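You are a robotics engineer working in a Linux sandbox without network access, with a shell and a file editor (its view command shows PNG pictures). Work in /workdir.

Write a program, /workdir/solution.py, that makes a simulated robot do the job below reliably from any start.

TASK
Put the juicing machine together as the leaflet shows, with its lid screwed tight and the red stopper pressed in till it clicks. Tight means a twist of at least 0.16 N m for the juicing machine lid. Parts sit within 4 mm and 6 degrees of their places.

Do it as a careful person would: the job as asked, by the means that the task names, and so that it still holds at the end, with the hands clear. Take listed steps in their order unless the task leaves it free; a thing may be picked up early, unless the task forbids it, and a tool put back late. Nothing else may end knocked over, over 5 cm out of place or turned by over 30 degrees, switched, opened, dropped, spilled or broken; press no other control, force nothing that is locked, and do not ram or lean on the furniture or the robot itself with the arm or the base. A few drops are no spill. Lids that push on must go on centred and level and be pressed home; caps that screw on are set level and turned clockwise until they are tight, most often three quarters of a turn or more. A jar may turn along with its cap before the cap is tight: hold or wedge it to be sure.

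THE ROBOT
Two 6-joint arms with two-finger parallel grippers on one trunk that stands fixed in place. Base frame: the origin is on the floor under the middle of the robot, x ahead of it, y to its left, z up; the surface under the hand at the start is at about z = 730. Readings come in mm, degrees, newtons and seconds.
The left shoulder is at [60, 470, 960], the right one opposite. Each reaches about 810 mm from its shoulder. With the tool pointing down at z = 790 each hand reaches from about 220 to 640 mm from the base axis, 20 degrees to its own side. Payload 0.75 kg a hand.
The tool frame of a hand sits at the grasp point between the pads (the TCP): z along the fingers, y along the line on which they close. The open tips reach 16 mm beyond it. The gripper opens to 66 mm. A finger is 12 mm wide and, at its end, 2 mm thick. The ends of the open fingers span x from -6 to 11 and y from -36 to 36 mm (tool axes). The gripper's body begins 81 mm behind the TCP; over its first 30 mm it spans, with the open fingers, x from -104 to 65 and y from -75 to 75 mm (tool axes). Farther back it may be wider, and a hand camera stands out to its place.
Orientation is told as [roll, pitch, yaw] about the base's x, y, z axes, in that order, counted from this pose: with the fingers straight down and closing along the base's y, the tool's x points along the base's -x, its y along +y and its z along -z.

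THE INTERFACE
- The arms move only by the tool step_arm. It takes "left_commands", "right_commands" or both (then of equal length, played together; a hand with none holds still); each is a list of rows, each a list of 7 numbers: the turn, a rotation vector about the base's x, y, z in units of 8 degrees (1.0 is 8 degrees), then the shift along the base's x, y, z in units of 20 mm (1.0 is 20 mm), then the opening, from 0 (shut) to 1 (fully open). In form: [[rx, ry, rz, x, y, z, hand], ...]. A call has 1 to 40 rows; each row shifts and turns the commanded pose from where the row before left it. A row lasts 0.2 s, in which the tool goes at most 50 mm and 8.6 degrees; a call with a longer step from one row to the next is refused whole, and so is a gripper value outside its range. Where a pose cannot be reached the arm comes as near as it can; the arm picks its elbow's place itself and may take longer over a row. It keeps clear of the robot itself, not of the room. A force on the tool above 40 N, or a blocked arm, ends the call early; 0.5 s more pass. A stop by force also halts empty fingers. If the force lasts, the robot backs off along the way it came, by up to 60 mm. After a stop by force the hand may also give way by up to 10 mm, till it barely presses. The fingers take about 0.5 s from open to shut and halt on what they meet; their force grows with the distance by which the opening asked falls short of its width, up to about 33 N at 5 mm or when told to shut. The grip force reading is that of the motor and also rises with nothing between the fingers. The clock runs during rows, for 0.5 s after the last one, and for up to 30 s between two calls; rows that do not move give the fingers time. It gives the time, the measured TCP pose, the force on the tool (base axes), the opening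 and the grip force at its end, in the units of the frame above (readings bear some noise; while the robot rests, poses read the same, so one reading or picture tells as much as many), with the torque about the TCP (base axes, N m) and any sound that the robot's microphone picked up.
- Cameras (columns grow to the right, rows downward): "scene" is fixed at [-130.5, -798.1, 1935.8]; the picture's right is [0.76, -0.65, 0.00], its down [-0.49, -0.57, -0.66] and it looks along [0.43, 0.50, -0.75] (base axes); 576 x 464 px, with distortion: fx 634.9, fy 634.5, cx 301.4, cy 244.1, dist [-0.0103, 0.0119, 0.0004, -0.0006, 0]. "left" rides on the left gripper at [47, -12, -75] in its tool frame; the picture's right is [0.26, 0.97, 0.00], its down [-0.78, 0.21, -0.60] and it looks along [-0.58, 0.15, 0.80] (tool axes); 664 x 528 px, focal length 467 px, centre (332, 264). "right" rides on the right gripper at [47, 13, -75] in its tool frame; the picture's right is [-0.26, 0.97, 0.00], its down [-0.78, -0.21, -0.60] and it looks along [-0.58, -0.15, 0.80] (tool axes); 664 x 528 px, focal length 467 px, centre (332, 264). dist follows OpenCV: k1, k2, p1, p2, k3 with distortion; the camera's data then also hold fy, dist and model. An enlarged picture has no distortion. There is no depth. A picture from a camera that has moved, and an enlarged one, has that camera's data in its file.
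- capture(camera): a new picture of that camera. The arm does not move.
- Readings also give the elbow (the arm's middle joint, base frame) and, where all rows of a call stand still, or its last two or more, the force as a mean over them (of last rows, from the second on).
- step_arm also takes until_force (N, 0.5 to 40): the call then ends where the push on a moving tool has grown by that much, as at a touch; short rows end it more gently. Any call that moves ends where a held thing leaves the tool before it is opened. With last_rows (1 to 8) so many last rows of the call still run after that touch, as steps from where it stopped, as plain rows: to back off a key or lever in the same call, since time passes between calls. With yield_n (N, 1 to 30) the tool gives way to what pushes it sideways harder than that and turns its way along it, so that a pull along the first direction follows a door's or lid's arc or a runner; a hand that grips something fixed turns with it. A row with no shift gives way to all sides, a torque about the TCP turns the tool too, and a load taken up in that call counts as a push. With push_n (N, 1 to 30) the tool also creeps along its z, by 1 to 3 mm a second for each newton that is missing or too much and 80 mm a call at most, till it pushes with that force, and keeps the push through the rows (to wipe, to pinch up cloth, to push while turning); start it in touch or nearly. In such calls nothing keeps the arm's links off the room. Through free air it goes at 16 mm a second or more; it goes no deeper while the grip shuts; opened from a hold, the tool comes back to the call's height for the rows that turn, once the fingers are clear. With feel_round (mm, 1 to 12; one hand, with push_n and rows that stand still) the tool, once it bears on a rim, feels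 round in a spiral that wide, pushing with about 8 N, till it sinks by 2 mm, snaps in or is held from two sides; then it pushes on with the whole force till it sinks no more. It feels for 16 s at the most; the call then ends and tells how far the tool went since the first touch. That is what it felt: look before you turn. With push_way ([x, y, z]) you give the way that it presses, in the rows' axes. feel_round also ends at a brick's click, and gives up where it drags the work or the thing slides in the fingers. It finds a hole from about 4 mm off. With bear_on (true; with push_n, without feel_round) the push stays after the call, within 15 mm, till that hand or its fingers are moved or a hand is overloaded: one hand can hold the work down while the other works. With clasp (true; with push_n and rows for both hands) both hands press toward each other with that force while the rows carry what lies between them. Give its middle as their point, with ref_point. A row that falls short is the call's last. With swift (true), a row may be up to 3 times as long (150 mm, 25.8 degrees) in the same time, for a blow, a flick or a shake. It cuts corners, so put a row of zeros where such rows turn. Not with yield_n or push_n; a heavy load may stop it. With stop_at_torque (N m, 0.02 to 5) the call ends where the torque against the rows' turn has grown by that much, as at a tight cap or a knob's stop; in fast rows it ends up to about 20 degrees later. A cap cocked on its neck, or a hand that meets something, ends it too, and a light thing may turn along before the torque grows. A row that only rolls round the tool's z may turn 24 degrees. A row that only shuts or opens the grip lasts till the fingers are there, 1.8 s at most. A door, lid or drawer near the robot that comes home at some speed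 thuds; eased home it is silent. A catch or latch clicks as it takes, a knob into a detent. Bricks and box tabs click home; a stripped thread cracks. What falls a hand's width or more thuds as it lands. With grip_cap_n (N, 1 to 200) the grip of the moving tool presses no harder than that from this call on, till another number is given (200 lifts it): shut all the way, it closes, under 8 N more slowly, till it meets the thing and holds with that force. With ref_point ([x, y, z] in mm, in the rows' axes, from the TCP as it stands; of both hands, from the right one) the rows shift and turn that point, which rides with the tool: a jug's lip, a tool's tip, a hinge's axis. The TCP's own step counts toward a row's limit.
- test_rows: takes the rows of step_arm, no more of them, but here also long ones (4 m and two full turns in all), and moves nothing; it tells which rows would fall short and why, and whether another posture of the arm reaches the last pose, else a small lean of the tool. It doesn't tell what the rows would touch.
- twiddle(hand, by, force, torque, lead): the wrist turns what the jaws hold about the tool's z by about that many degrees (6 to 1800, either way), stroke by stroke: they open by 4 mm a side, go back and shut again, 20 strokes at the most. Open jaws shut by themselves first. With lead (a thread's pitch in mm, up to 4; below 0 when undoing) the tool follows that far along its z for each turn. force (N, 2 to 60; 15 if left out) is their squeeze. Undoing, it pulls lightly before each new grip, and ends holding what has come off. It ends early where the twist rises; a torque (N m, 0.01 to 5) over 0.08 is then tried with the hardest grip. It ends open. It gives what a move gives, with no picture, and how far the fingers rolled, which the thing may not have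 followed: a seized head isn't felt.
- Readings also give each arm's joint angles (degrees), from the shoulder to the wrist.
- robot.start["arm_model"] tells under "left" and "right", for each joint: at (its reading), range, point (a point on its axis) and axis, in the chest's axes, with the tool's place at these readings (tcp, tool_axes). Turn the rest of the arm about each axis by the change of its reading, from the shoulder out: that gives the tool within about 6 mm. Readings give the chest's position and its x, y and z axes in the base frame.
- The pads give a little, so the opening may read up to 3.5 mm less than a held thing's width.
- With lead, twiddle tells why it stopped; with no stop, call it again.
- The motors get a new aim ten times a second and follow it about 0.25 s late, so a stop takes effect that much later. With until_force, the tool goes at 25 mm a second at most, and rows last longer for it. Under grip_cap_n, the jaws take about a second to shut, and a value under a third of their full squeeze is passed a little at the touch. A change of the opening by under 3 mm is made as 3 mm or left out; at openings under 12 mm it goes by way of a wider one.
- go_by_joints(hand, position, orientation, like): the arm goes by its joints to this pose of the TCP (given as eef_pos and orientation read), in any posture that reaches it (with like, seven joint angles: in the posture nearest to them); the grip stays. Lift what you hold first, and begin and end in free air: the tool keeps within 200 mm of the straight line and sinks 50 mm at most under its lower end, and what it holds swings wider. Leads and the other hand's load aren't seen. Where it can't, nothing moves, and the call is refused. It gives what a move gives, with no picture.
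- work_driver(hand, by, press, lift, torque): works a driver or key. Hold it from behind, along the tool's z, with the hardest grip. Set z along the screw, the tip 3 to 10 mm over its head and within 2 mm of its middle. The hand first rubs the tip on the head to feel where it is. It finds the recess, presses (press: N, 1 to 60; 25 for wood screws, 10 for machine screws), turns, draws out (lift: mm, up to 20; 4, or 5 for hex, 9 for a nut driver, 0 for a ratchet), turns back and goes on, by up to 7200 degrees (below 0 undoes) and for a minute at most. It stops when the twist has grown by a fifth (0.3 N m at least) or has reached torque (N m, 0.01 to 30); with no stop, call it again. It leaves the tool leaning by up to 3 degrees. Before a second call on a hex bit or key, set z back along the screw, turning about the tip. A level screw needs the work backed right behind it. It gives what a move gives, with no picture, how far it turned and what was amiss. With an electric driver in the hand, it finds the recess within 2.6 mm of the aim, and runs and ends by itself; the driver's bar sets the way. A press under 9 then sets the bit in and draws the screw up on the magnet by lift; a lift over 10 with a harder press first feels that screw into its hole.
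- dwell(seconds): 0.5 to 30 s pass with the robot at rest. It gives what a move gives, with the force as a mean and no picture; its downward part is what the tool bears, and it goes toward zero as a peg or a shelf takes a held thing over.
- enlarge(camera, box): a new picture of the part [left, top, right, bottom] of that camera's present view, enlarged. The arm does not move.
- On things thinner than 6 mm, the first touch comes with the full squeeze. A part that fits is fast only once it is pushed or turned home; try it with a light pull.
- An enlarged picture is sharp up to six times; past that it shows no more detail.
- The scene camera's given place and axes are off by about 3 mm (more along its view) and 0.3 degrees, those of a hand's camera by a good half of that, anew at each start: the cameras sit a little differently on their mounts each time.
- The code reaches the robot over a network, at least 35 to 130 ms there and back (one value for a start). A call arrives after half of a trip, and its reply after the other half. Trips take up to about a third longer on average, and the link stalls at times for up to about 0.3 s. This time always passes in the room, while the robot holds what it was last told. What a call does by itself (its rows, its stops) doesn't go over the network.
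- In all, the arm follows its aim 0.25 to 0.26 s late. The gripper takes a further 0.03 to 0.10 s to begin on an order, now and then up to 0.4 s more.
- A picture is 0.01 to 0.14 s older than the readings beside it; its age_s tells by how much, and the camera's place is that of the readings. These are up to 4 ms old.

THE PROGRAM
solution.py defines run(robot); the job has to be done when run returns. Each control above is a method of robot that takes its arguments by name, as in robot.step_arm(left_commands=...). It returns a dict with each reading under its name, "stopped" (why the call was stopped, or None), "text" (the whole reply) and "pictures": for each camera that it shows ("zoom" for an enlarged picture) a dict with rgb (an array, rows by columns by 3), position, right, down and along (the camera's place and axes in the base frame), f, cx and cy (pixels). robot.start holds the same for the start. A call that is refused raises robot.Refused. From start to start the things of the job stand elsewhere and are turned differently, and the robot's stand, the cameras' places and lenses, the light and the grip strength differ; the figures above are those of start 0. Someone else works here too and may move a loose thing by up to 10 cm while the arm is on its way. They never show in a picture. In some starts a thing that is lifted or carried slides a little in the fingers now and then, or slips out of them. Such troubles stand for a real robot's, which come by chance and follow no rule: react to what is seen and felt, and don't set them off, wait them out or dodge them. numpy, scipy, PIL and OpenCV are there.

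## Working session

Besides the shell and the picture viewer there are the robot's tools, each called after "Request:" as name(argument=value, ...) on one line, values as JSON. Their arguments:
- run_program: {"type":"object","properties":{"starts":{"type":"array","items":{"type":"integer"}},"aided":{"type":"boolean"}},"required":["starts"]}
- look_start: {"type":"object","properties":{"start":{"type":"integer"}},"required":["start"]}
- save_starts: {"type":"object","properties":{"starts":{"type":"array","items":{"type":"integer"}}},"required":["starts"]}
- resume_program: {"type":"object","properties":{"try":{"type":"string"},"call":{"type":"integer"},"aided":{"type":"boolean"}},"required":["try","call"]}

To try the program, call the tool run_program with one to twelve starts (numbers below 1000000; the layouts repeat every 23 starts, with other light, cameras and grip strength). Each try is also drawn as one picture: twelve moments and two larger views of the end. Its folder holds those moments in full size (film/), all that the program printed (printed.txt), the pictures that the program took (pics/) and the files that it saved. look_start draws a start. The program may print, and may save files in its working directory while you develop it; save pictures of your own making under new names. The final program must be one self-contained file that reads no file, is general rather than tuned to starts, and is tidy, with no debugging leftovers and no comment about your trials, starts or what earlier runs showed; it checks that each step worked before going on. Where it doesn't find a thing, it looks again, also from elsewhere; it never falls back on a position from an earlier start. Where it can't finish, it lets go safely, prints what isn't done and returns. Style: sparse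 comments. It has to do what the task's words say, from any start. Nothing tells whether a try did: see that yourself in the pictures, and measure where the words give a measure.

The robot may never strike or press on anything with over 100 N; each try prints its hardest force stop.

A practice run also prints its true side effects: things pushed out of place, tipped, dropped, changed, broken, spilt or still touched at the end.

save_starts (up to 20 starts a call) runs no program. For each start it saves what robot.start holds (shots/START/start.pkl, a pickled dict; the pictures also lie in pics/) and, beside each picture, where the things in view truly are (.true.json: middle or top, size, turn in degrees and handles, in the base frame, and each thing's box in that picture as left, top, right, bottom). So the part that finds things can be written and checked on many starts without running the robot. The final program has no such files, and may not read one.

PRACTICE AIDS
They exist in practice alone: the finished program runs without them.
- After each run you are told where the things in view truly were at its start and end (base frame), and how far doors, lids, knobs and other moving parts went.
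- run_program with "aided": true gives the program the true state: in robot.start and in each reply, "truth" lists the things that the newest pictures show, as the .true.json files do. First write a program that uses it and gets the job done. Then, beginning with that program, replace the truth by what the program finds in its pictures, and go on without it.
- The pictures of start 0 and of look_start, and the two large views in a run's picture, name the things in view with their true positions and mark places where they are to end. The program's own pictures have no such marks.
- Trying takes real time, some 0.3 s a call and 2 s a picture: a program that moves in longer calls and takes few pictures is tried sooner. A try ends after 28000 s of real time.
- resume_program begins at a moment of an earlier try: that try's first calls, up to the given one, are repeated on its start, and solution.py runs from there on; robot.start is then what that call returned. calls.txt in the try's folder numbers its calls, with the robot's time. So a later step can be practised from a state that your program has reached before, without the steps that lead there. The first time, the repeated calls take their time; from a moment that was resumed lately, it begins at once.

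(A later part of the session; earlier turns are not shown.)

```bash
cd /workdir; cat dev/p4_world.py; cat dev/harness.py dev/devlib.py dev/L.sh
```

```text
# ---------------------------------------------------------------- what is where

UPPER_ARM, FOREARM, WRIST = 305.9, 300.0, 200.0
JOINT_RANGE = np.array([(-170, 170), (-85, 78), (19, 160), (-168, 168), (20, 122), (-171, 171)])
FULL_GAP = 66.0
STRAY = spread(1.3, 0.25)
SEEN = 0.25


class Body:
    """A thing or camera with an estimated pose. Its six unknowns are a twist in its parent's axes."""

    def __init__(self, world, name, shape=None):
        self.name, self.shape = name, shape
        self.unknowns = world.allot(self, 6)
        self.parent = self.local = None
        self.vague = False

    @property
    def pose(self):
        return self.parent.pose @ self.local if self.parent else self.local

    @property
    def place(self):
        return self.pose[:3, 3]

    def slope(self):
        """How the pose in the room moves with the unknowns of the whole world."""
        if not self.parent:
            return self.unknowns
        above = self.parent.pose
        return both(above[:3, :3]) @ self.unknowns + lever(self.place - above[:3, 3]) @ self.parent.slope()

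    def absorb(self, change):
        if self.local is not None:
            self.local = twisted(self.local, self.unknowns @ change)


class Arm:
    """An arm whose joints are off their readings by fixed angles, and whose hand strays a little besides."""

    def __init__(self, world, name, side):
        self.name, self.side = name, side
        self.shoulder = np.array([60.0, 470.0 * side, 960.0])
        self.unknowns = world.allot(self, 12)
        self.offsets, self.stray, self.lag = np.zeros((3, 6))
        self.read = self.pose = self.load = None
        self.gap, self.opening = FULL_GAP, 1.0

    def joints(self, poses):
        wrist = poses[..., :3, 3] - WRIST * poses[..., :3, 2] - self.shoulder
        cos = ((wrist ** 2).sum(-1) - UPPER_ARM ** 2 - FOREARM ** 2) / (2 * UPPER_ARM * FOREARM)
        bend = np.arccos(np.clip(cos, -1, 1))
        lift = np.arctan2(np.hypot(wrist[..., 0], wrist[..., 1]), wrist[..., 2]) \
            - np.arctan2(FOREARM * np.sin(bend), UPPER_ARM + FOREARM * np.cos(bend))
        waist = np.arctan2(wrist[..., 1], wrist[..., 0])
        rest = about("y", -(lift + bend) / DEG) @ about("z", -waist / DEG) @ poses[..., :3, :3]
        return np.stack([waist, lift, bend, np.arctan2(rest[..., 1, 2], rest[..., 0, 2]),
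                         np.arccos(np.clip(rest[..., 2, 2], -1, 1)),
                         np.arctan2(rest[..., 2, 1], -rest[..., 2, 0])], -1) / DEG

    def chain(self, joints):
        """The frames after each of the six joints; the last one is the tool's."""
        frames, pose = [], frame(self.shoulder)
        for i, length in enumerate((0, 0, UPPER_ARM, 0, FOREARM, WRIST)):
            pose = pose @ frame((0, 0, length), about("zyyzyz"[i], joints[..., i]))
            frames.append(pose)
        return frames

    def refresh(self):
        self.frames = self.chain(self.joints(self.read) + self.offsets)
        self.pose = twisted(self.frames[5], self.stray)
        self.place = self.pose[:3, 3]

    def reading_for(self, pose):
        return self.chain(self.joints(twisted(pose, -self.stray)) - self.offsets)[5]

    def slack(self, poses):
        """Degrees left to the nearest joint limit; below zero the pose is out of reach."""
        joints = self.joints(poses) - self.offsets
        return np.minimum(joints - JOINT_RANGE[:, 0], JOINT_RANGE[:, 1] - joints).min(-1)

    def jacobian(self):
        axes = np.array([pose[:3, i] for pose, i in zip(self.frames, (2, 1, 1, 2, 1, 2))])
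        arms = self.place - np.array([pose[:3, 3] for pose in self.frames])
        return np.r_[np.cross(axes, arms).T, axes.T] * DEG

    def slope(self):
        return np.c_[self.jacobian(), np.eye(6)] @ self.unknowns

    def absorb(self, change):
        change = self.unknowns @ change
        self.offsets, self.stray = self.offsets + change[:6], self.stray + change[6:]
        self.refresh()

    def solids(self):
        fingers = [(shape, self.pose @ frame((0, side * self.gap / 2, 0))) for side, shape in FINGERS.items()]
        return fingers + [(PALM, self.pose), (LINK, self.frames[3]), (LINK, self.frames[1])]


class World:
    """The Kalman filter over arms, cameras and things, and the looks that feed it."""
    UNKNOWNS = 2 * 12 + (3 + len(SHAPES) + 1) * 6

    def __init__(self, robot):
        self.robot, self.rng = robot, np.random.default_rng(0)
        self.members, self.used = [], 0
        self.covariance = np.zeros((self.UNKNOWNS, self.UNKNOWNS))
        self.arms = {name: Arm(self, name, side) for name, side in (("left", 1), ("right", -1))}
        self.things = {name: Body(self, name, shape) for name, shape in SHAPES.items() if name != "tray"}
        self.things.update({name: Body(self, name, SHAPES["tray"]) for name in ("left tray", "right tray")})
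        self.cameras = {name: Body(self, name) for name in ("scene", "left", "right")}
        self.lenses = {name: Picture(robot.start["pictures"][name]) for name in self.cameras}
        self.note(robot.start)
        self.put(self.cameras["scene"], self.lenses["scene"].pose, np.r_[3, 3, 6, np.full(3, 0.3 * DEG)])
        for name, arm in self.arms.items():
            self.add_noise(arm.unknowns.T, np.r_[1.2, 1.0, 1.2, 2.6, 2.0, 3.5, STRAY])
            mount = arm.pose @ inverse(arm.read) @ self.lenses[name].pose
            self.put(self.cameras[name], mount, np.r_[1.5, 1.5, 3, np.full(3, 0.17 * DEG)], arm)
        self.mounts = {name: camera.local for name, camera in self.cameras.items()}

    def allot(self, member, count):
        self.members.append(member)
        self.used += count
        return np.eye(self.UNKNOWNS)[self.used - count:self.used]

    def add_noise(self, ways, sigma):
        self.covariance += (ways * sigma) @ (ways * sigma).T

    def absorb(self, change):
        for member in self.members:
            member.absorb(change)

    def note(self, reply):
        for name, arm in self.arms.items():
            if name + "_eef_pos" in reply:
                axes = Rotation.from_euler("xyz", reply[name + "_orientation"], degrees=True).as_matrix()
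                arm.gap, arm.force = reply[name + "_finger_gap"], np.array(reply[name + "_force"])
                self.moved(arm, frame(reply[name + "_eef_pos"], axes @ DOWN_POSE))

    def moved(self, arm, read):
        if arm.read is not None:
            way = norm(twist_between(arm.read, read) / spread(200, 50))
            kept = np.exp(-way)
            fading = np.eye(self.UNKNOWNS) - (1 - kept) * arm.unknowns[6:].T @ arm.unknowns[6:]
            self.covariance = fading @ self.covariance @ fading.T
            self.add_noise(arm.unknowns.T, np.r_[np.full(6, 0.03 * np.sqrt(way)), STRAY * np.sqrt(1 - kept ** 2)])
            arm.stray = arm.stray * kept
        arm.read = read
        arm.refresh()

    def put(self, body, pose, sigma, parent=None):
        """Starts the estimate of a body afresh."""
        body.parent, body.local = parent, inverse(parent.pose) @ pose if parent else pose
        others = np.eye(self.UNKNOWNS) - body.unknowns.T @ body.unknowns
        self.covariance = others @ self.covariance @ others
        self.loosen(body, sigma)

    def loosen(self, body, sigma, pivot=None):
        """Adds doubt in the axes and about the origin of the pivot, a pose in the body's parent."""
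        pivot = body.local if pivot is None else pivot
        body.vague = body.vague or max(sigma[:3]) >= 1
        self.add_noise(body.unknowns.T @ lever(body.local[:3, 3] - pivot[:3, 3]) @ both(pivot[:3, :3]), sigma)

    def relative_slope(self, body, other):
        if not other:
            return body.slope()
        return both(other.pose[:3, :3]).T @ (body.slope() - lever(body.place - other.place) @ other.slope())

    def attach(self, body, parent):
        """From now on the body rides with the parent; None is the room."""
        pose, slope = body.pose, self.relative_slope(body, parent)
        change = np.eye(self.UNKNOWNS) + body.unknowns.T @ (slope - body.unknowns)
        self.covariance = change @ self.covariance @ change.T
        body.parent, body.local = parent, inverse(parent.pose) @ pose if parent else pose

    def doubt(self, body, other):
        slope = self.relative_slope(body, other)
        return np.sqrt(np.diag(slope @ self.covariance @ slope.T))

    def observe(self, slope, misfit, sigma):
        cross = self.covariance @ slope.T
        gain = cross @ np.linalg.inv(slope @ cross + np.diag(np.square(sigma)))
        self.covariance -= gain @ cross.T
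        self.absorb(gain @ misfit)

    def known(self):
        return [body for body in self.things.values() if body.local is not None]

    def screens(self):
        return [(body.shape, body.pose) for body in self.known()] + sum((a.solids() for a in self.arms.values()), [])

    def shoot(self, name, point=None, width=None):
        """A new picture; with a point, enlarged until it is that wide there."""
        lens, reply = self.lenses[name], None
        if point is not None:
            pixel, depth = lens.project(self.cameras[name].pose, point)
            half = lens.size / 2 * np.clip(width * lens.f / max(depth, 1) / lens.size[1], 1 / 6, 1)
            if half[0] < 0.4 * lens.size[0]:
                pixel = np.clip(pixel, half, lens.size - half)
                reply = self.robot.enlarge(camera=name, box=[int(v) for v in np.r_[pixel - half, pixel + half]])
        picture = Picture(reply["pictures"]["zoom"] if reply else self.robot.capture(camera=name)["pictures"][name])
        picture.camera = self.cameras[name]
        if name in self.arms:
            self.moved(self.arms[name], picture.pose @ inverse(self.mounts[name]))
        return picture

    def edges(self, picture, bodies):
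        edges = Edges(picture, picture.camera.pose, [(body.shape, body.pose) for body in bodies], self.screens())
        motion = edges.by_eye @ picture.camera.slope()
        for owner, body in enumerate(bodies):
            mine = edges.owner == owner
            motion[mine] += edges.by_body[mine] @ body.slope()
        return edges, motion

    def fit(self, picture, bodies):
        """Updates the filter from the edges of these bodies. Returns each one's share of edges found."""
        edges, motion = self.edges(picture, bodies)
        if len(motion) < 12:
            return {}
        scale = np.sqrt(np.abs(np.diag(self.covariance))) + 1e-5
        sizes, ways = np.linalg.eigh(self.covariance / np.outer(scale, scale))
        root = scale[:, None] * ways * np.sqrt(np.maximum(sizes, 0))
        flat = motion.reshape(-1, self.UNKNOWNS) @ root
        sizes, ways = np.linalg.eigh(flat.T @ flat)
        root = root @ ways[:, sizes > min(0.01, sizes.max() / 2)]
        motion, zero = motion @ root, np.zeros(root.shape[1])
        fits = sorted((settle(picture, edges, motion, start, zero)
                       for start in search(picture, edges, motion, self.rng)), key=lambda fit: -fit[3])
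        values, information, support, merit = fits[0]
        rate = np.einsum("ni,nik->nk", edges.normals, motion)
        rival = max([fit[3] for fit in fits if np.sqrt(np.mean((rate @ (fit[0] - values)) ** 2)) > 3], default=-9)
        if support.mean() < 0.2 or merit < 3 or merit - rival < 0.1 * merit + 1:
            return {}
        self.absorb(root @ values)
        while np.abs(motion @ values).max() > 12 and information is not None:
            edges, motion = self.edges(picture, bodies)
            motion, zero = motion @ root, zero - values
            values, information, support, merit = settle(picture, edges, motion, 0 * zero, zero, (3, 2, 1.4, 1, 0.8), 8)
            self.absorb(root @ values)
        self.covariance -= root @ (np.eye(len(values)) - np.linalg.inv(information)) @ root.T
        counts = np.bincount(edges.owner, minlength=len(bodies))
        return {body: support[edges.owner == i].mean() for i, body in enumerate(bodies) if counts[i] >= 12}

    def look(self, name, point=None, width=None):
        """Takes a picture and fits it: first all well-known things together, then the vague ones singly."""
        self.picture = self.shoot(name, point, width)
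        for body in self.known():
            self.loosen(body, spread(0.04, (0.02, 0.02, 0)))
        vague = sorted((body for body in self.known() if body.vague), key=lambda body: -body.shape.size)
        found = self.fit(self.picture, [body for body in self.known() if not body.vague])
        for body in vague:
            found.update(self.fit(self.picture, [body]))
            body.vague = found.get(body, 0) < SEEN
        return found
"""dev only: wraps the robot, logs calls, truth and pictures"""
import sys; sys.path.insert(0,'/workdir/dev')
import devlib,traceback,json
from devlib import *
class Spy:
    def __init__(s,robot):
        s.robot=robot; s.start=robot.start; s.Refused=robot.Refused; s.calls=[]; s.truth={}; s.t=0; s.take(robot.start); s.last={}; s.n0=0
    def take(s,r):
        s.fresh={NAMES[t['name']]:t for t in r.get('truth',[]) if t['name'] in NAMES}; s.truth.update(s.fresh); s.t=r.get('time',s.t)
    def __getattr__(s,k):
        def f(**a):
            r=getattr(s.robot,k)(**a); s.take(r)
            if 'left_eef_pos' in r: s.last={q:v for q,v in r.items() if q not in('pictures','truth')}
            s.calls.append((k,a,{q:v for q,v in r.items() if q not in('pictures','truth','arm_model')}))
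            s.pics=r.get('pictures')
            extra=[l for l in r['text'].split('\n') if not l.startswith(('left','right','chest','time','stops so far','stopped in'))] if k not in('capture','enlarge') else []
            if r.get('stopped') or extra: P('   !!',k,r.get('stopped'),extra)
            return r
        return f
LOG=None; SPY=None
def P(*a): print('%4.0f #%d'%(SPY.t,SPY.n0+len(SPY.calls)),*a,file=LOG,flush=True)
def wrap(cls,name,before=None,after=None):
    if not hasattr(cls,name): return
    f=getattr(cls,name)
    def g(s,*a,**k):
        if before: before(s,*a,**k)
        r=f(s,*a,**k)
        if after: after(s,r,*a,**k)
        return r
    setattr(cls,name,g)
def true_off(n):
    T=SPY.truth
    if n not in T or 'base' not in T: return ''
    t=T[n]; B=true_pose(T['base']); c=carry(inverse(B),t['centre'])
    return 'true%s in base %s z %s tilt %s yaw %.0f'%('' if n in SPY.fresh else '(old)',c[:2].round(1),np.array(t['foot_top_z'])-730,t['tilt'],wrapped(t['yaw']-T['base']['yaw']))
def instrument():
    def look_after(w,found,name,*a,**k):
        P('    look',name,' '.join('%s%s%.0f'%(b.name[:5].replace(' ',''),'?' if b.vague else ':',100*v) for b,v in found.items()) or 'NONE')
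        if SAVE:
            pic=w.picture; e,_=w.edges(pic,w.known()); cv2.imwrite('o%04d.jpg'%(SPY.n0+len(SPY.calls)),draw(pic,e) if len(e.points) else pic.rgb[...,::-1])
    wrap(World,'look',after=look_after)
    def reach_after(m,r,arm,pose,within=1,point=None,*a,**k):
        t=twist_between(arm.pose,pose); P('   reach',arm.name,t[:3].round(1),(t[3:]/DEG).round(1))
    wrap(Mover,'reach',after=reach_after)
    wrap(Mover,'jaws',after=lambda m,r,arm,gap,**k:P('   jaws',gap,'->',arm.gap,r[arm.name+'_grasp_force']))
    def hold_after(j,r,arm,body,*a,**k):
        p=inverse(j.base.pose)@body.pose
        s='in base %s'%carry(p,body.shape.middle)[:2].round(1)+' z %.1f'%p[2,3]
        try: s+=' off %.1f z %.1f tilt %.1f'%j.offset(body)
        except Exception: pass
        P('  held' if arm.load else '  free',body.name,s,'F',arm.force,'|',true_off(body.name))
    wrap(Job,'check_hold',after=hold_after)
    wrap(Job,'choose',after=lambda j,r,arm,body,*a,**k:P(' choose',body.name,'cost %.1f'%r[2],'z at pick',(body.pose@r[0])[:3,2],'put',r[1][:3,2],r[1][:3,3].round()))
    wrap(Job,'next_pull',after=lambda j,r,*a:P('  pull',r,'base',j.base.place.round(1),'%.1f'%bearing(j.base.pose[:,0]),'true',true_pose(SPY.truth['base'])[:2,3].round() if 'base' in SPY.truth else '',SPY.truth.get('base',{}).get('yaw',-90)+90,[a.force for a in j.arms.values()]))
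    for n in ('survey','pull_base','install','inspect','approach','pick','lower','release','watch'):
        wrap(Job,n,before=lambda j,*a,n=n,**k:P(('' if n in('survey','pull_base','install') else ' ')+n.upper(),*[getattr(x,'name',x) for x in a if not isinstance(x,np.ndarray)]))
def checkpoint(job,tag):
    w=job.world; keep=w.robot,job.mover.robot,w.lenses,getattr(w,'picture',None); w.robot=job.mover.robot=w.picture=None
    pickle.dump((SPY.n0+len(SPY.calls),job),open('ck_%s.pkl'%tag,'wb')); w.robot,job.mover.robot,w.lenses,w.picture=keep
    P('CHECKPOINT',tag)
SAVE=True
def begin(robot,resume=None):
    global LOG,SPY
    LOG=open('log.txt','w'); SPY=Spy(robot); instrument()
    if 'pictures' in robot.start and robot.start['time']==0: return Job(SPY)
    SPY.n0,job=pickle.load(open(resume,'rb')); job.world.robot=job.mover.robot=SPY
    for n,b in job.things.items(): b.shape=SHAPES['tray' if 'tray' in n else n]
    return job
def finish():
    pickle.dump(SPY.calls,open('calls.pkl','wb')); P('cpu %.0f'%time.process_time())
def guarded(f):
    try: f()
    except Exception: P(traceback.format_exc()); print(traceback.format_exc().split('\n')[-2])
    finish()
"""loads the parts of the solution into one namespace for offline work"""
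import glob,os,pickle,sys,time
HERE=os.path.dirname(os.path.abspath(__file__))
for _f in sorted(glob.glob(HERE+'/p[0-9]_*.py')): exec(compile(open(_f).read(),_f,'exec'),globals())
cv2.setNumThreads(1)
np.set_printoptions(precision=2,suppress=True,linewidth=170)
NAMES={'juicing machine base':'base','pulp cup':'cup','juice beaker':'beaker','froth sieve':'sieve','juicing bowl':'bowl','shaft seal':'seal','wiper cage':'cage','strainer basket':'strainer','juicing auger':'auger','feed hopper':'hopper','food pusher':'pusher','juicing machine lid':'lid','spout stopper':'stopper','juicing machine fittings tray':'trayR','juicing machine parts tray':'trayL'}
OFFS={'base':(37.5,0,0),'bowl':(18.7,0,0)}
def true_pose(t):
    n=NAMES[t['name']]; R=about('z',t['yaw']+90)
    z=t['foot_top_z'][0]
    if z==735: z=TRAY
    return frame(np.array([*t['centre'][:2],z])+R@OFFS.get(n,(0,0,0)),R)
def shape_of(n): return SHAPES['tray' if n.startswith('tray') else n]
def read_pose(r,h): return frame(r[h+'_eef_pos'],Rotation.from_euler('xyz',r[h+'_orientation'],degrees=True).as_matrix()@DOWN_POSE)
def load(d,c):
    c=dict(c); c['rgb']=cv2.imread(d+'/'+c['file'])[...,::-1]; return Picture(c)
def draw(pic,E,sup=None,s=1,gamma=.7):
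    im=(255*(pic.rgb[...,::-1]/255.)**gamma).astype(np.uint8); im=cv2.resize(im,None,fx=s,fy=s,interpolation=cv2.INTER_CUBIC)
    for i,u in enumerate(E.pixels):
        q=1 if sup is None else min(1,sup[i]*2)
        cv2.circle(im,tuple(np.round(((u+.5)*s-.5)*16).astype(int)),12,(0,int(255*q),255 if q<.6 else 0),-1,cv2.LINE_AA,4)
    return im
def tile(ims,cols,f='/tmp/a.png',s=1):
    h=max(i.shape[0] for i in ims); w=max(i.shape[1] for i in ims); rows=(len(ims)+cols-1)//cols
    W=np.zeros((h*rows,w*cols,3),np.uint8)
    for j,i in enumerate(ims): W[j//cols*h:j//cols*h+i.shape[0],j%cols*w:j%cols*w+i.shape[1]]=i
    cv2.imwrite(f,cv2.resize(W,None,fx=s,fy=s,interpolation=cv2.INTER_AREA))
#!/bin/bash
# L.sh run_start [from pattern] [lines] : log without looks
sed -n "/${2:-SURVEY}/,\$p" /workdir/runs/$1/log.txt | grep -v -E "${4:- look |CHECKPOINT|jaws|WATCH|APPROACH|INSPECT|PICK|harness.py|r=f\(s|\^\^}" | sed 's/  */ /g;s/array//g;s/\[ /[/g' | cut -c1-190 | head -${3:-80}
```

```bash
cd /workdir; cat dev/p3_vision.py dev/p6_find.py
```

```text
# ---------------------------------------------------------------- pictures

class Picture:
    """A picture with its edge maps. Its pose has x to the right, y down and z along the view."""
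    BINS = 8

    def __init__(self, data):
        self.f, self.centre = float(data["f"]), np.array([data["cx"], data["cy"]]) - 0.5
        axes = np.stack([data["right"], data["down"], data["along"]], 1)
        self.pose = frame(data["position"], Rotation.from_matrix(axes).as_matrix())
        self.rgb = np.ascontiguousarray(data["rgb"][..., :3])
        if data.get("dist") is not None:
            lens = np.array([[self.f, 0, self.centre[0]], [0, data.get("fy", self.f), self.centre[1]], [0, 0, 1]])
            plain = np.array([[self.f, 0, self.centre[0]], [0, self.f, self.centre[1]], [0, 0, 1]])
            self.rgb = cv2.undistort(self.rgb, lens, np.array(data["dist"], float), None, plain)
        self.size = np.array(self.rgb.shape[1::-1])
        level = cv2.GaussianBlur(np.log(self.rgb.astype(np.float32) + 25), (0, 0), 1.0)
        gx, gy = (cv2.Sobel(level, -1, i, 1 - i, scale=1 / 8) for i in (1, 0))
        self.tensor = np.dstack([(gx * gx).sum(2), (gx * gy).sum(2), (gy * gy).sum(2)])
        self.grain = max(float(np.sqrt(np.median(self.tensor[..., 0] + self.tensor[..., 2]))), 0.004)
        self.ridges, self.maps = None, {}

    def project(self, pose, points):
        local = (points - pose[:3, 3]) @ pose[:3, :3]
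        depth = np.maximum(local[..., 2], 1e-3)
        return self.centre + self.f * local[..., :2] / depth[..., None], local[..., 2]

    def rays(self, pose, pixels):
        flat = (np.asarray(pixels, float) - self.centre) / self.f
        return np.concatenate([flat, np.ones(flat.shape[:-1] + (1,))], -1) @ pose[:3, :3].T

    def inside(self, pixels, border=4):
        return ((pixels > border) & (pixels < self.size - 1 - border)).all(-1)

    def quality(self, strength):
        over = np.maximum(strength - 1.2 * self.grain, 0)
        return over / (over + 2.0 * self.grain)

    def crossings(self, pixels, normals, reach):
        """Offsets and qualities of the edges that cross each normal."""
        offsets = np.arange(-reach - 1, reach + 1.1, 1.0)
        along = normals[:, ::-1] * (1, -1)
        tensor = 0
        for slide in (-1.5, 0, 1.5):
            at = ((pixels + slide * along)[:, None] + offsets[:, None] * normals[:, None]).astype(np.float32)
            tensor = tensor + cv2.remap(self.tensor, at[..., 0], at[..., 1], cv2.INTER_LINEAR) / 3
        nx, ny = normals[:, :1], normals[:, 1:]
        across = tensor[..., 0] * nx * nx + 2 * tensor[..., 1] * nx * ny + tensor[..., 2] * ny * ny
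        strength = np.sqrt(np.maximum(across - 4 * (tensor[..., 0] + tensor[..., 2] - across), 0))
        before, here, after = strength[:, :-2], strength[:, 1:-1], strength[:, 2:]
        peak = (here >= before) & (here > after)
        fine = (after - before) / np.maximum(4 * here - 2 * before - 2 * after, 1e-9)
        quality = self.quality(here) * peak
        best = np.argsort(-quality, axis=1)[:, :4]
        return np.take_along_axis(offsets[1:-1] + fine * peak, best, 1), np.take_along_axis(quality, best, 1)

    def edge_map(self, blur):
        """For each direction, how near each pixel is to an edge; texture counts for little."""
        if self.ridges is None:
            xx, xy, yy = np.moveaxis(self.tensor, 2, 0)
            angle = 0.5 * np.arctan2(2 * xy, xx - yy)
            strength = np.sqrt(np.hypot(xx - yy, 2 * xy))
            rows, columns = np.indices(strength.shape, np.float32)
            dx, dy = np.cos(angle), np.sin(angle)
            thin = np.ones(strength.shape, bool)
            for way in (-1, 1):
                thin &= strength >= cv2.remap(strength, columns + way * dx, rows + way * dy, cv2.INTER_LINEAR)
            weight, place = self.quality(strength) * thin, angle / np.pi * self.BINS
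            half = self.BINS / 2
            self.ridges = [weight * np.clip(1.6 - abs((place - k + half) % self.BINS - half) * 1.2, 0, 1)
                           for k in range(self.BINS)]
        if blur not in self.maps:
            maps = np.array([cv2.GaussianBlur(ridge, (0, 0), blur) for ridge in self.ridges]) * (blur * 2.5)
            maps = np.minimum(maps, 1.0)
            maps -= maps.mean(0)
            maps[:, [0, -1]] = maps[:, :, [0, -1]] = 0
            self.maps[blur] = maps
        return self.maps[blur]

    def match(self, pixels, normals, blur):
        """Edge evidence at the pixels (any leading axes) for edges with these normals."""
        maps = self.edge_map(blur)
        bins = np.round(np.arctan2(normals[..., 1], normals[..., 0]) / np.pi * self.BINS).astype(np.int32) % self.BINS
        x = np.clip(pixels[..., 0] + 0.5, 0, self.size[0] - 1).astype(np.int32)
        y = np.clip(pixels[..., 1] + 0.5, 0, self.size[1] - 1).astype(np.int32)
        return maps.ravel()[(bins * self.size[1] + y) * self.size[0] + x]


class Edges:
    """The visible edge points of some bodies in one picture, and how they move with each body."""

    def __init__(self, picture, eye, bodies, screens, spacing=5.0, border=4):
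        rows = []
        for owner, (shape, pose) in enumerate(bodies):
            middle = carry(pose, shape.middle)
            away = norm(middle - eye[:3, 3])
            pixel, depth = picture.project(eye, middle)
            if away > 2 * shape.size and (depth < 0 or not picture.inside(pixel, -2 * picture.f * shape.size / depth)):
                continue
            step = max(spacing * max(away, 100) / picture.f, 0.8)
            points, tangents, numbers = shape.edges(carry(inverse(pose), eye[:3, 3]), step)
            rows.append(np.c_[carry(pose, points), tangents @ pose[:3, :3].T, np.full(len(points), owner), numbers,
                              np.full(len(points), step), np.tile(pose[:3, 3], (len(points), 1))])
        rows = np.concatenate(rows) if rows else np.zeros((0, 12))
        pixels, depth = picture.project(eye, rows[:, :3])
        rows = rows[(depth > 30) & picture.inside(pixels, border)]
        for shape, pose in screens:
            if len(rows):
                rows = rows[~shape.hides(pose, eye[:3, 3], rows[:, :3])]
        self.points, self.owner, self.number = rows[:, :3], rows[:, 6].astype(int), rows[:, 7].astype(int)
        self.pixels, self.depth = picture.project(eye, self.points)
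        flat = (self.pixels - picture.centre) / picture.f
        slope = (eye[:3, :2].T - flat[:, :, None] * eye[:3, 2]) * (picture.f / self.depth)[:, None, None]
        tangents = np.einsum("nij,nj->ni", slope, rows[:, 3:6])
        length = np.linalg.norm(tangents, axis=1) + 1e-9
        self.normals = tangents[:, ::-1] * (1, -1) / length[:, None]
        self.scale = picture.f / self.depth
        self.length = rows[:, 8] * length / self.scale
        self.by_body = np.concatenate([slope, np.cross((self.points - rows[:, 9:])[:, None], slope)], 2)
        self.by_eye = -np.concatenate([slope, np.cross((self.points - eye[:3, 3])[:, None], slope)], 2)


def search(picture, edges, motion, rng, keep=6):
    """Likely values of unit-normal unknowns that shift the edge points by motion (points, 2, unknowns)."""
    chosen = rng.permutation(len(motion))[:450]
    pixels, normals = edges.pixels[chosen].astype(np.float32), edges.normals[chosen]
    flat = motion[chosen].reshape(2 * len(chosen), -1)
    _, sizes, ways = np.linalg.svd(flat / np.sqrt(len(chosen)), full_matrices=False)
    ways, sizes = ways[sizes > 0.25], sizes[sizes > 0.25]
    if not len(sizes) or sizes[0] < 1.2:
        return [np.zeros(motion.shape[2])]
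    shift = (flat @ ways.T).T.astype(np.float32)
    count = 4000 if sizes[0] > 12 else 700
    tries = rng.normal(size=(count, len(sizes))) * np.where(sizes > 0.2 * sizes[0], 1.2, 0.5)
    tries[0] = 0
    for blur in [6, 6, 3, 3, 1.5, 1.5, 1.5][0 if sizes[0] > 12 else 2 if sizes[0] > 4 else 4:]:
        at = pixels + (tries.astype(np.float32) @ shift).reshape(len(tries), -1, 2)
        score = picture.match(at, normals, blur).mean(1) - 0.002 * (tries ** 2).sum(1)
        best = []
        for i in np.argsort(-score)[:300]:
            if all(norm((tries[i] - other) * sizes) > 1.5 * blur for other in best):
                best.append(tries[i])
                if len(best) == 12:
                    break
        best = np.array(best)
        parents = best[(len(best) * rng.random(600) ** 2).astype(int)]
        tries = np.r_[best, parents + rng.normal(size=parents.shape) * np.minimum(0.45 * blur / sizes, 0.5)]
    return [np.zeros(motion.shape[2])] + list(best[:keep] @ ways)


def settle(picture, edges, motion, start, prior, widths=(2.0, 1.4, 1.0, 0.8), reach=6):
    """Fits the edge points to the picture's edges, from this start, against a unit-normal prior at `prior`.

    Returns the unknowns, their information matrix, each point's support and the fit's merit.
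    """
    rate = np.einsum("ni,nik->nk", edges.normals, motion)
    offsets, quality = picture.crossings(edges.pixels + motion @ start, edges.normals, reach)
    offsets = offsets + (rate @ start)[:, None]
    # The points of an edge share the model's error, so a whole edge counts as a few readings at most.
    edge = edges.owner * 100 + edges.number
    stretch = np.maximum(np.bincount(edge, edges.length)[edge] / 3, 15)
    noise = (0.3 ** 2 + (0.3 * edges.scale) ** 2) * np.maximum(stretch / np.maximum(edges.length, 0.05), 1)
    values = start
    for width in np.repeat(widths, 2):
        width = np.hypot(width, 0.22 * edges.scale)[:, None]
        weights = quality * np.exp(-0.5 * ((offsets - (rate @ values)[:, None]) / width) ** 2)
        share = weights / (weights.sum(1, keepdims=True) + 0.2)
        information = np.eye(len(start)) + rate.T @ (rate * (share.sum(1) / noise)[:, None])
        values = np.linalg.solve(information, prior + rate.T @ ((share * offsets).sum(1) / noise))
    support = weights.max(1)
    merit = (support * np.minimum(edges.length * edges.scale, 8)).sum() / 12 - 0.5 * norm(values - prior) ** 2
    return values, information, support, merit
# ---------------------------------------------------------------- finding things

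# Colours as log green, log red over green and log green over blue.
PAINT = {"beaker": (5.1, -0.08, 0.0), "cup": (4.2, -0.05, -0.02), "sieve": (4.8, 0.6, 0.7), "bowl": (4.7, -0.13, -0.03),
         "seal": (4.8, 0.6, 0.7), "cage": (4.85, -0.37, 0.5), "strainer": (4.3, -0.04, -0.02), "auger": (4.3, 0.31, 0.26),
         "lid": (4.6, -0.1, -0.03), "hopper": (5.25, 0.0, 0.06), "pusher": (4.15, -0.03, -0.01),
         "stopper": (4.15, 1.1, 0.03), "left tray": (4.85, -0.28, 0.0), "right tray": (4.85, -0.28, 0.0)}
LYING = frame((-16, 0, 11), about("y", 90))
KEYED = ("base", "bowl", "left tray", "right tray")


class View:
    """A picture kept together with the pose that its camera had beside an anchor, a thing at rest."""

    def __init__(self, world, picture, anchor):
        self.picture, self.anchor = picture, anchor
        self.local = inverse(anchor.pose) @ picture.camera.pose
        level = np.log(cv2.blur(picture.rgb, (3, 3)).astype(np.float32) + 12)
        self.tint = np.dstack([level[..., 1], level[..., 0] - level[..., 1], level[..., 1] - level[..., 2]])
        cells = np.moveaxis(np.indices(picture.size // 8 + 1), 0, 2).reshape(-1, 2) * 8 + 4
        far = self.eye[:3, 3] + 3000 * picture.rays(self.eye, cells)
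        hidden = np.any([shape.hides(pose, self.eye[:3, 3], far)
                         for arm in world.arms.values() for shape, pose in arm.solids()], axis=0)
        self.free = ~hidden.reshape(picture.size // 8 + 1)

    @property
    def eye(self):
        return self.anchor.pose @ self.local

    def sample(self, poses, points):
        pixels, depth = self.picture.project(self.eye, points @ poses[:, :3, :3].transpose(0, 2, 1) + poses[:, None, :3, 3])
        whole = np.clip(pixels, 0, self.picture.size - 1).astype(np.int32)
        return pixels, whole, self.picture.inside(pixels) & (depth > 40) & self.free[whole[..., 0] // 8, whole[..., 1] // 8]

    def evidence(self, body, poses, coarse):
        """How well the body would explain the picture at each pose, and how much of it would show."""
        shape, rng = body.shape, np.random.default_rng(0)
        score, shown = np.zeros((2, len(poses)))
        middles, depth = self.picture.project(self.eye, poses[:, :3, :3] @ shape.middle + poses[:, :3, 3])
        chosen = (depth > 60) & self.picture.inside(middles, -40)
        if not chosen.any():
            return score, shown
        poses = poses[chosen]
        eyes = np.einsum("nji,nj->ni", poses[:, :3, :3], self.eye[:3, 3] - poses[:, :3, 3])
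        if body.name not in KEYED:
            poses = poses @ spun(np.arctan2(eyes[:, 1], eyes[:, 0]) / DEG)
            eyes = np.c_[np.hypot(eyes[:, 0], eyes[:, 1]), 0 * eyes[:, 0], eyes[:, 2]]
        eye = np.median(eyes, axis=0)
        points, tangents, _ = shape.edges(eye, shape.size / 20)
        seen = rng.permutation(np.flatnonzero(~shape.hides(frame(), eye, points)))[:50 if coarse else 250]
        pixels, _, free = self.sample(poses, points[seen])
        along = self.sample(poses, points[seen] + tangents[seen])[0] - pixels
        blur = (3 if self.picture.f / np.median(depth[chosen]) < 1.3 else 6) if coarse else 1.5
        edge = self.picture.match(pixels, along[..., ::-1] * (1, -1), blur) * (blur / 1.5) ** 0.5
        score[chosen], shown[chosen] = (edge * free).mean(1), free.mean(1)
        if body.name in PAINT:
            points = rng.permutation(shape.skin(SKIN_STEP))[:120]
            _, whole, free = self.sample(poses, points[~shape.hides(frame(), eye, points)][:16 if coarse else 60])
            tolerance = np.r_[0.45, 0.09 + 0.2 * np.abs(PAINT[body.name][1:])]
            off = ((self.tint[whole[..., 1], whole[..., 0]] - PAINT[body.name]) / tolerance) ** 2
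            weight = {"stopper": 1.5, "seal": 0.6}.get(body.name, 0.3)
            score[chosen] += weight * ((np.exp(-0.5 * off.sum(2)) - 0.3) * free).mean(1)
        return score, shown


def floor_under(world, points):
    height = np.full(len(points), TABLE)
    for tray in (world.things["left tray"], world.things["right tray"]):
        if tray.local is not None:
            height[(np.abs(carry(inverse(tray.pose), points)[:, :2]) < (172, 157)).all(1)] = TRAY
    return height


def grid(xs, ys, step, turns=(0,)):
    return np.stack(np.meshgrid(np.arange(*xs, step), np.arange(*ys, step), turns), 3).reshape(-1, 3)


def likeliest(world, body, views, xs, ys):
    """The resting pose within these bounds that best explains the views, its score and the next best one's."""
    large = body.name == "base" or "tray" in body.name
    rounds = {"stopper": [(6, 3, range(0, 360, 15)), (3, 1, (-8, -4, 0, 4, 8))],
              "bowl": [(6, 1.5, [0]), (0, 1, range(0, 360, 2)), (2, 1, (-2, -1, 0, 1, 2))]
              }.get(body.name, [(6, 2, range(-4, 5)), (2, 1, (-0.5, 0, 0.5))] if large else [(6, 1.5, [0])])

    def rate(spots, coarse):
        points = spots * (1, 1, 0)
        points[:, 2] = TABLE if large else floor_under(world, points)
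        poses = frame(points, about("z", spots[:, 2])) @ (LYING if body.name == "stopper" else frame())
        score, shown = np.sum([view.evidence(body, poses, coarse) for view in views], axis=0)
        return score / (shown + 0.6), poses

    spots = grid(xs, ys, 6.0, (-6, -3, 0, 3, 6)) if large else grid(xs, ys, 5.0)
    for other in world.known():
        if other is not body and "tray" not in other.name and not other.parent and not large:
            local = carry(inverse(other.pose), spots * (1, 1, 0) + (0, 0, TRAY))
            taken = np.linalg.norm(local - other.shape.middle * UP * (other.name == "stopper"), axis=1) \
                < min(other.shape.radius, 60)
            if other.name == "base":
                taken |= (np.abs(local[:, :2] + (90, 0)) < (60, 115)).all(1)
            spots = spots[~taken]
    rough, results = rate(spots, True)[0], []
    for _ in range(3):
        spot = spots[rough.argmax()]
        rough[np.linalg.norm((spots - spot)[:, :2], axis=1) < 20] = -1
        for reach, step, turns in rounds:
            near = spot + grid((-reach, reach + 0.1), (-reach, reach + 0.1), step, turns)
            scores, poses = rate(near, False)
            spot = near[scores.argmax()]
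        results.append((scores.max(), poses[scores.argmax()]))
    score, pose = max(results, key=lambda result: result[0])
    return pose, score, max([s for s, p in results if norm(p[:3, 3] - pose[:3, 3]) > 25], default=0)
```

```bash
cd /workdir; ls runs/017_start0 | head -30; ls start0 start0/pics
```

```text
calls.pkl
calls.txt
ck_beaker.pkl
ck_bowl.pkl
ck_cup.pkl
ck_pull.pkl
ck_seal.pkl
ck_sieve.pkl
film
film.png
log.txt
o0006.jpg
o0007.jpg
o0009.jpg
o0011.jpg
o0013.jpg
o0015.jpg
o0017.jpg
o0019.jpg
o0021.jpg
o0023.jpg
o0027.jpg
o0028.jpg
o0035.jpg
o0036.jpg
o0038.jpg
o0039.jpg
o0041.jpg
o0042.jpg
o0044.jpg
start0:
pics

start0/pics:
000_left.json
000_left.png
000_right.json
000_right.png
000_scene.json
000_scene.png
```

View /workdir/runs/017_start0/film.png

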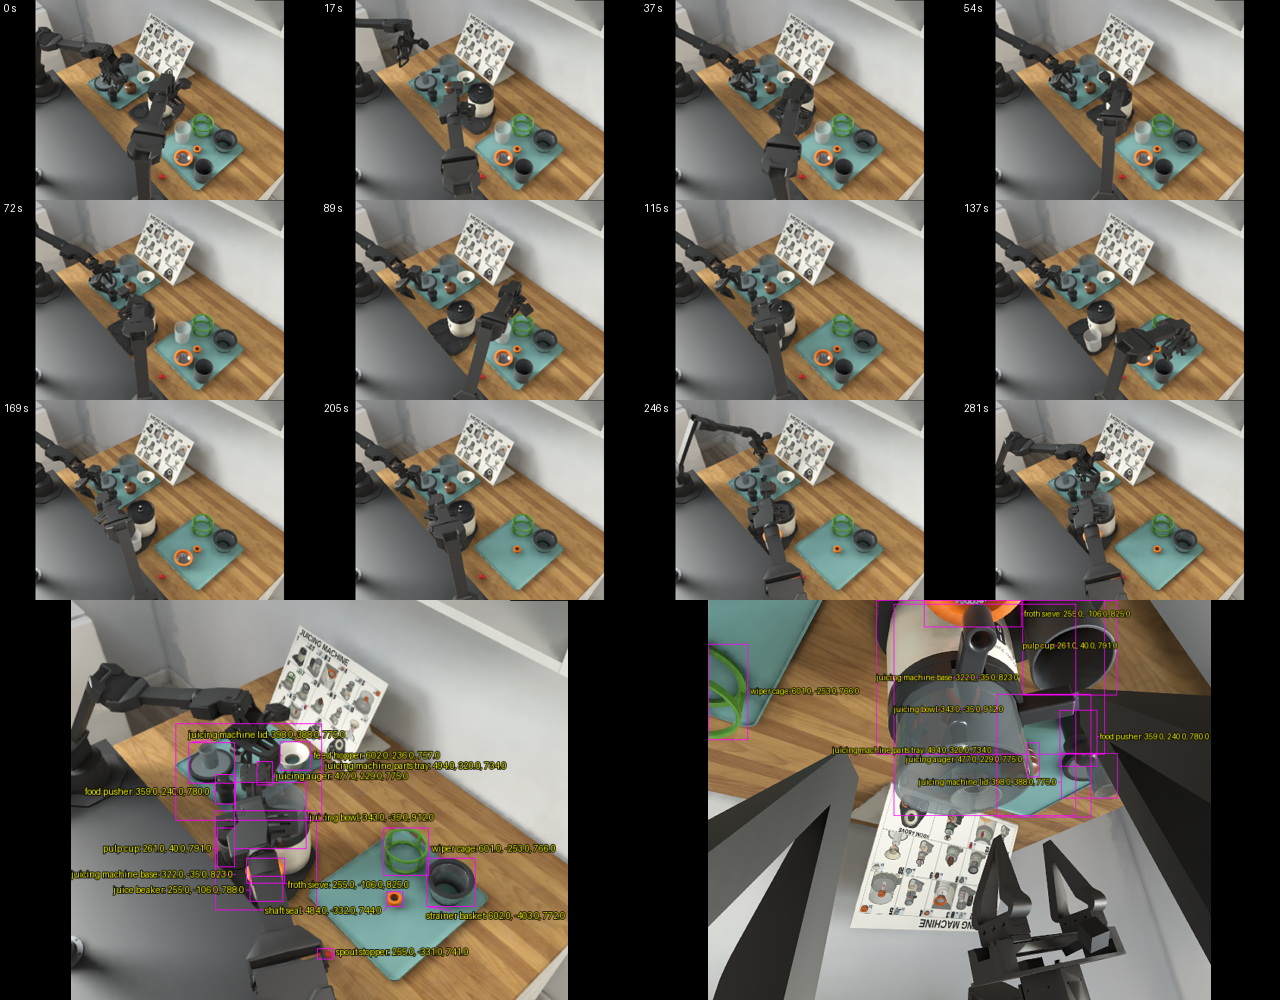

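```bash
cd /workdir; dev/L.sh 017_start0 "INSTALL beaker" 90; dev/L.sh 017_start5 "INSTALL cup" 40; cat start0/pics/*.true.json 2>/dev/null | head -5; ls shots | head -30
```

```text
 78 #57 INSTALL beaker
 84 #60 choose beaker cost 0.0 z at pick [-0.07 0. -1. ] put [0.01 -0.07 -1. ] [252. -65. 834.]
 93 #66 reach right [0.5 1.6 1. ] [0.4 -0.1 0.2]
 99 #73 reach right [0. 0.9 -0.3] [0.1 -0.4 0.3]
 103 #77 held beaker in base [125.8 -180. ] z 39.4 off 252.5 z 28.4 tilt 0.8 F [2. 0.6 -3.2] | true in base [124. -182.5] z [37. 134.] tilt 1 yaw -3
 103 #77 LOWER right beaker
 109 #81 held beaker in base [-100.1 -66.7] z 51.1 off 5.4 z 40.1 tilt 2.4 F [-1.1 0.2 0.5] | true in base [-97.1 -69.1] z [45. 145.] tilt 3 yaw 100
 115 #85 reach right [0.1 0.4 0.3] [0.2 0.1 0.2]
 115 #88 held beaker in base [-101.8 -72.6] z 22.2 off 1.4 z 11.2 tilt 0.4 F [-1.8 -2.8 -0.5] | true in base [-98.9 -75.2] z [17. 113.] tilt 1 yaw 100
 120 #92 reach right [1.2 0.3 0.6] [0. 0.3 0.5]
 122 #96 held beaker in base [-104. -71.] z 15.4 off 1.3 z 4.4 tilt 0.5 F [-2.1 -2.6 12. ] | true in base [-102. -73.3] z [11. 107.] tilt 1 yaw 99
 122 #96 RELEASE right beaker
 128 #103 free beaker in base [-103.3 -74. ] z 11.6 off 2.1 z 0.6 tilt 0.3 F [-0.2 -0.2 -1.6] | true in base [-101.9 -74.3] z [11. 106.] tilt 0 yaw 100
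 128 #103 INSTALL cup
 132 #105 choose cup cost 0.0 z at pick [-0.07 0. -1. ] put [0.06 0.01 -1. ] [226. 29. 834.]
 141 #111 reach right [1.5 -1. 0.7] [0. -0. -0.2]
 146 #117 reach right [0.8 0.3 0.5] [-0. -0.1 0.3]
 150 #121 held cup in base [57.4 -412.5] z 38.9 off 508.9 z 27.9 tilt 1.6 F [1.3 0.3 -3.2] | true in base [55. -414.] z [38. 136.] tilt 2 yaw 160
 150 #121 LOWER right cup
 161 #126 held cup in base [-98.7 64.4] z 32.3 off 10.6 z 21.3 tilt 3.7 F [-0.4 -0.3 -0.1] | true in base [-97.9 66.9] z [30. 132.] tilt 3 yaw -7
 167 #131 reach right [-0.4 -0.6 1.1] [0.2 -0.3 0.2]
 167 #134 held cup in base [-101.5 70.9] z 18.2 off 1.7 z 7.2 tilt 0.7 F [1.7 5.9 -2.4] | true in base [-100.2 74.9] z [21. 116.] tilt 0 yaw -7
 172 #138 reach right [0.1 -0.5 -0.7] [0.4 -0.1 -0. ]
 173 #142 held cup in base [-102. 72.] z 11.7 off 0.3 z 0.7 tilt 0.7 F [0.9 3.9 3. ] | true in base [-101.2 76.8] z [13. 112.] tilt 2 yaw -7
 173 #142 RELEASE right cup
 180 #149 free cup in base [-103.7 72.3] z 13.5 off 3.7 z 2.5 tilt 4.2 F [0.5 1.5 -1.9] | true in base [-101.1 72.8] z [10. 113.] tilt 4 yaw -7
 180 #149 INSTALL sieve
 185 #151 choose sieve cost 0.6 z at pick [-0. 0. -1.] put [-0. 0. -1.] [234. -77. 848.]
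 194 #157 reach right [-0.9 -0.1 0.6] [0. 0.4 0.1]
 195 #160 reach right [1. -0.2 0.1] [-0.1 0.1 0.1]
 198 #164 held sieve in base [41.7 -293.2] z 34.9 off 262.9 z -43.9 tilt 2.3 F [-0.1 0.3 -3.7] | true in base [41.8 -294.4] z [33. 69.] tilt 3 yaw 9
 198 #164 LOWER right sieve
 205 #168 held sieve in base [-101.3 -75.4] z 119.4 off 1.4 z 39.8 tilt 3.1 F [0.8 0.9 1.1] | true in base [-99.9 -74.2] z [116. 153.] tilt 3 yaw 137
 211 #172 reach right [-0.2 -1.2 0.2] [0.5 0.1 0.2]
 211 #175 held sieve in base [-102.1 -73. ] z 98.1 off 1.7 z 18.5 tilt 0.3 F [-0.2 -2.5 -0.6] | true in base [-101. -72.3] z [98. 130.] tilt 0 yaw 137
 215 #178 reach right [0.2 -0.1 0.5] [0.3 0.1 0.1]
 217 #183 held sieve in base [-103.2 -73.2] z 79.6 off 1.0 z -0.0 tilt 0.5 F [-2.1 -0.4 12.9] | true in base [-102. -72.3] z [80. 112.] tilt 0 yaw 137
 217 #183 RELEASE right sieve
 224 #190 free sieve in base [-103. -73.7] z 79.2 off 0.6 z -0.3 tilt 0.6 F [0.4 -1.1 -1.6] | true in base [-102. -73.3] z [80. 111.] tilt 0 yaw 137
 224 #190 INSTALL bowl
 234 #193 choose bowl cost 0.2 z at pick [0.21 -0.02 -0.98] put [0.21 -0.03 -0.98] [366. 24. 951.]
 239 #197 reach left [1.3 0.3 2.6] [0.2 -0.5 0.1]
 245 #204 reach left [-0.2 -1. -0.1] [-0. -0.8 -0.2]
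 248 #208 held bowl in base [178.2 439.4] z 31.7 off 482.4 z -109.3 tilt 1.8 F [0.5 0. -4.8] | true in base [183.3 438. ] z [30. 121.] tilt 2 yaw 0
 248 #208 LOWER left bowl
 255 #212 held bowl in base [-3.9 3.4] z 210.8 off 20.3 z 69.8 tilt 8.1 F [0.6 -1.8 0.1] | true in base [-2.6 3.2] z [194. 308.] tilt 8 yaw -4
 259 #214 reach left [0.1 0.2 -0.2] [-0. -0. -0.1]
 259 #217 held bowl in base [-18.1 -0.2] z 191.1 off 0.4 z 50.1 tilt 0.2 F [0.3 -2.1 -0.7] | true in base [-17.4 -1.3] z [191. 277.] tilt 0 yaw 0
 262 #219 reach left [0.1 0.5 -0.6] [-0.1 0.2 -0.1]
 266 #222 reach left [-0. 0. -1.7] [-0.4 -0.4 -0.3]
 266 #225 held bowl in base [-17.9 -0.1] z 162.8 off 0.2 z 21.8 tilt 0.5 F [-1.8 3.3 -4.1] | true in base [-16.5 -0.3] z [162. 250.] tilt 1 yaw 0
 270 #229 reach left [-0.9 0.5 -1.4] [-0.2 -0. -0.1]
 274 #234 held bowl in base [-17.7 0.3] z 150.3 off 2.3 z 9.3 tilt 2.7 F [1.8 -0.7 5.3] | true in base [-16.5 -0.3] z [146. 240.] tilt 3 yaw 0
 274 #234 RELEASE left bowl
 281 #241 free bowl in base [-18.9 0.3] z 140.8 off 0.9 z -0.2 tilt 0.4 F [2. -3.2 0.8] | true in base [-16.5 0.7] z [140. 225.] tilt 0 yaw 0
 281 #241 cpu 42
 139 #109 INSTALL cup
 144 #111 choose cup cost 0.0 z at pick [-0.06 -0.04 -1. ] put [0.02 0.06 -1. ] [257. 76. 833.]
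 151 #115 reach right [-0.2 -0.7 2.1] [0.3 0.2 0.5]
 155 #119 reach right [0. 0.2 1.2] [0.1 -0.4 -0. ]
 158 #123 held cup in base [169.8 -391.5] z 35.6 off 537.7 z 24.6 tilt 1.4 F [0.8 1. -2.6] | true in base [170.3 -392.7] z [33. 132.] tilt 2 yaw -1
 158 #123 LOWER right cup
 158 #123 Traceback (most recent call last):
 try: f()
 File "solution.py", line 9, in go
 checkpoint(job,n); job.install(n)
 File "/workdir/dev/p7_job.py", line 282, in install
 self.lower(arm, body, planned)
 File "/workdir/dev/p7_job.py", line 245, in lower
 mover.travel(arm, self.goal(body, planned, entry + 28))
 File "/workdir/dev/p5_motion.py", line 189, in travel
 joints = space.route(arm.joints(arm.pose), arm.joints(pose), self.world.rng)
 File "/workdir/dev/p5_motion.py", line 103, in route
 raise Failure(f"no free way for the {arm.name} hand")
devlib.Failure: no free way for the right hand

 158 #123 cpu 35
0
1
10
11
12
13
14
15
16
17
18
19
2
20
21
22
3
4
5
6
7
8
9
```

```bash
cd /workdir; ls pics | head -40; ls runs/003_start1 runs/003_start1/pics runs/004_start0 runs/004_start0/pics | head -80; ls shots/0 shots/0/pics 2>/dev/null
```

```text
runs/003_start1:
calls.txt
film
film.png
pics
printed.txt
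solution.py

runs/003_start1/pics:
000_left.json
000_left.png
000_right.json
000_right.png
000_scene.json
000_scene.png
001_zoom.json
001_zoom.png
002_zoom.json
002_zoom.png
003_zoom.json
003_zoom.png
004_zoom.json
004_zoom.png
005_zoom.json
005_zoom.png
006_zoom.json
006_zoom.png

runs/004_start0:
calls.txt
film
film.png
pics
printed.txt
solution.py

runs/004_start0/pics:
000_left.json
000_left.png
000_right.json
000_right.png
000_scene.json
000_scene.png
003_left.json
003_left.png
004_zoom.json
004_zoom.png
005_zoom.json
005_zoom.png
006_zoom.json
006_zoom.png
007_zoom.json
007_zoom.png
008_zoom.json
008_zoom.png
009_zoom.json
009_zoom.png
010_zoom.json
010_zoom.png
012_zoom.json
012_zoom.png
013_zoom.json
013_zoom.png
shots/0:
pics
start.pkl

shots/0/pics:
000_left.json
000_left.png
000_left.true.json
000_right.json
000_right.png
000_right.true.json
000_scene.json
000_scene.png
000_scene.true.json
```

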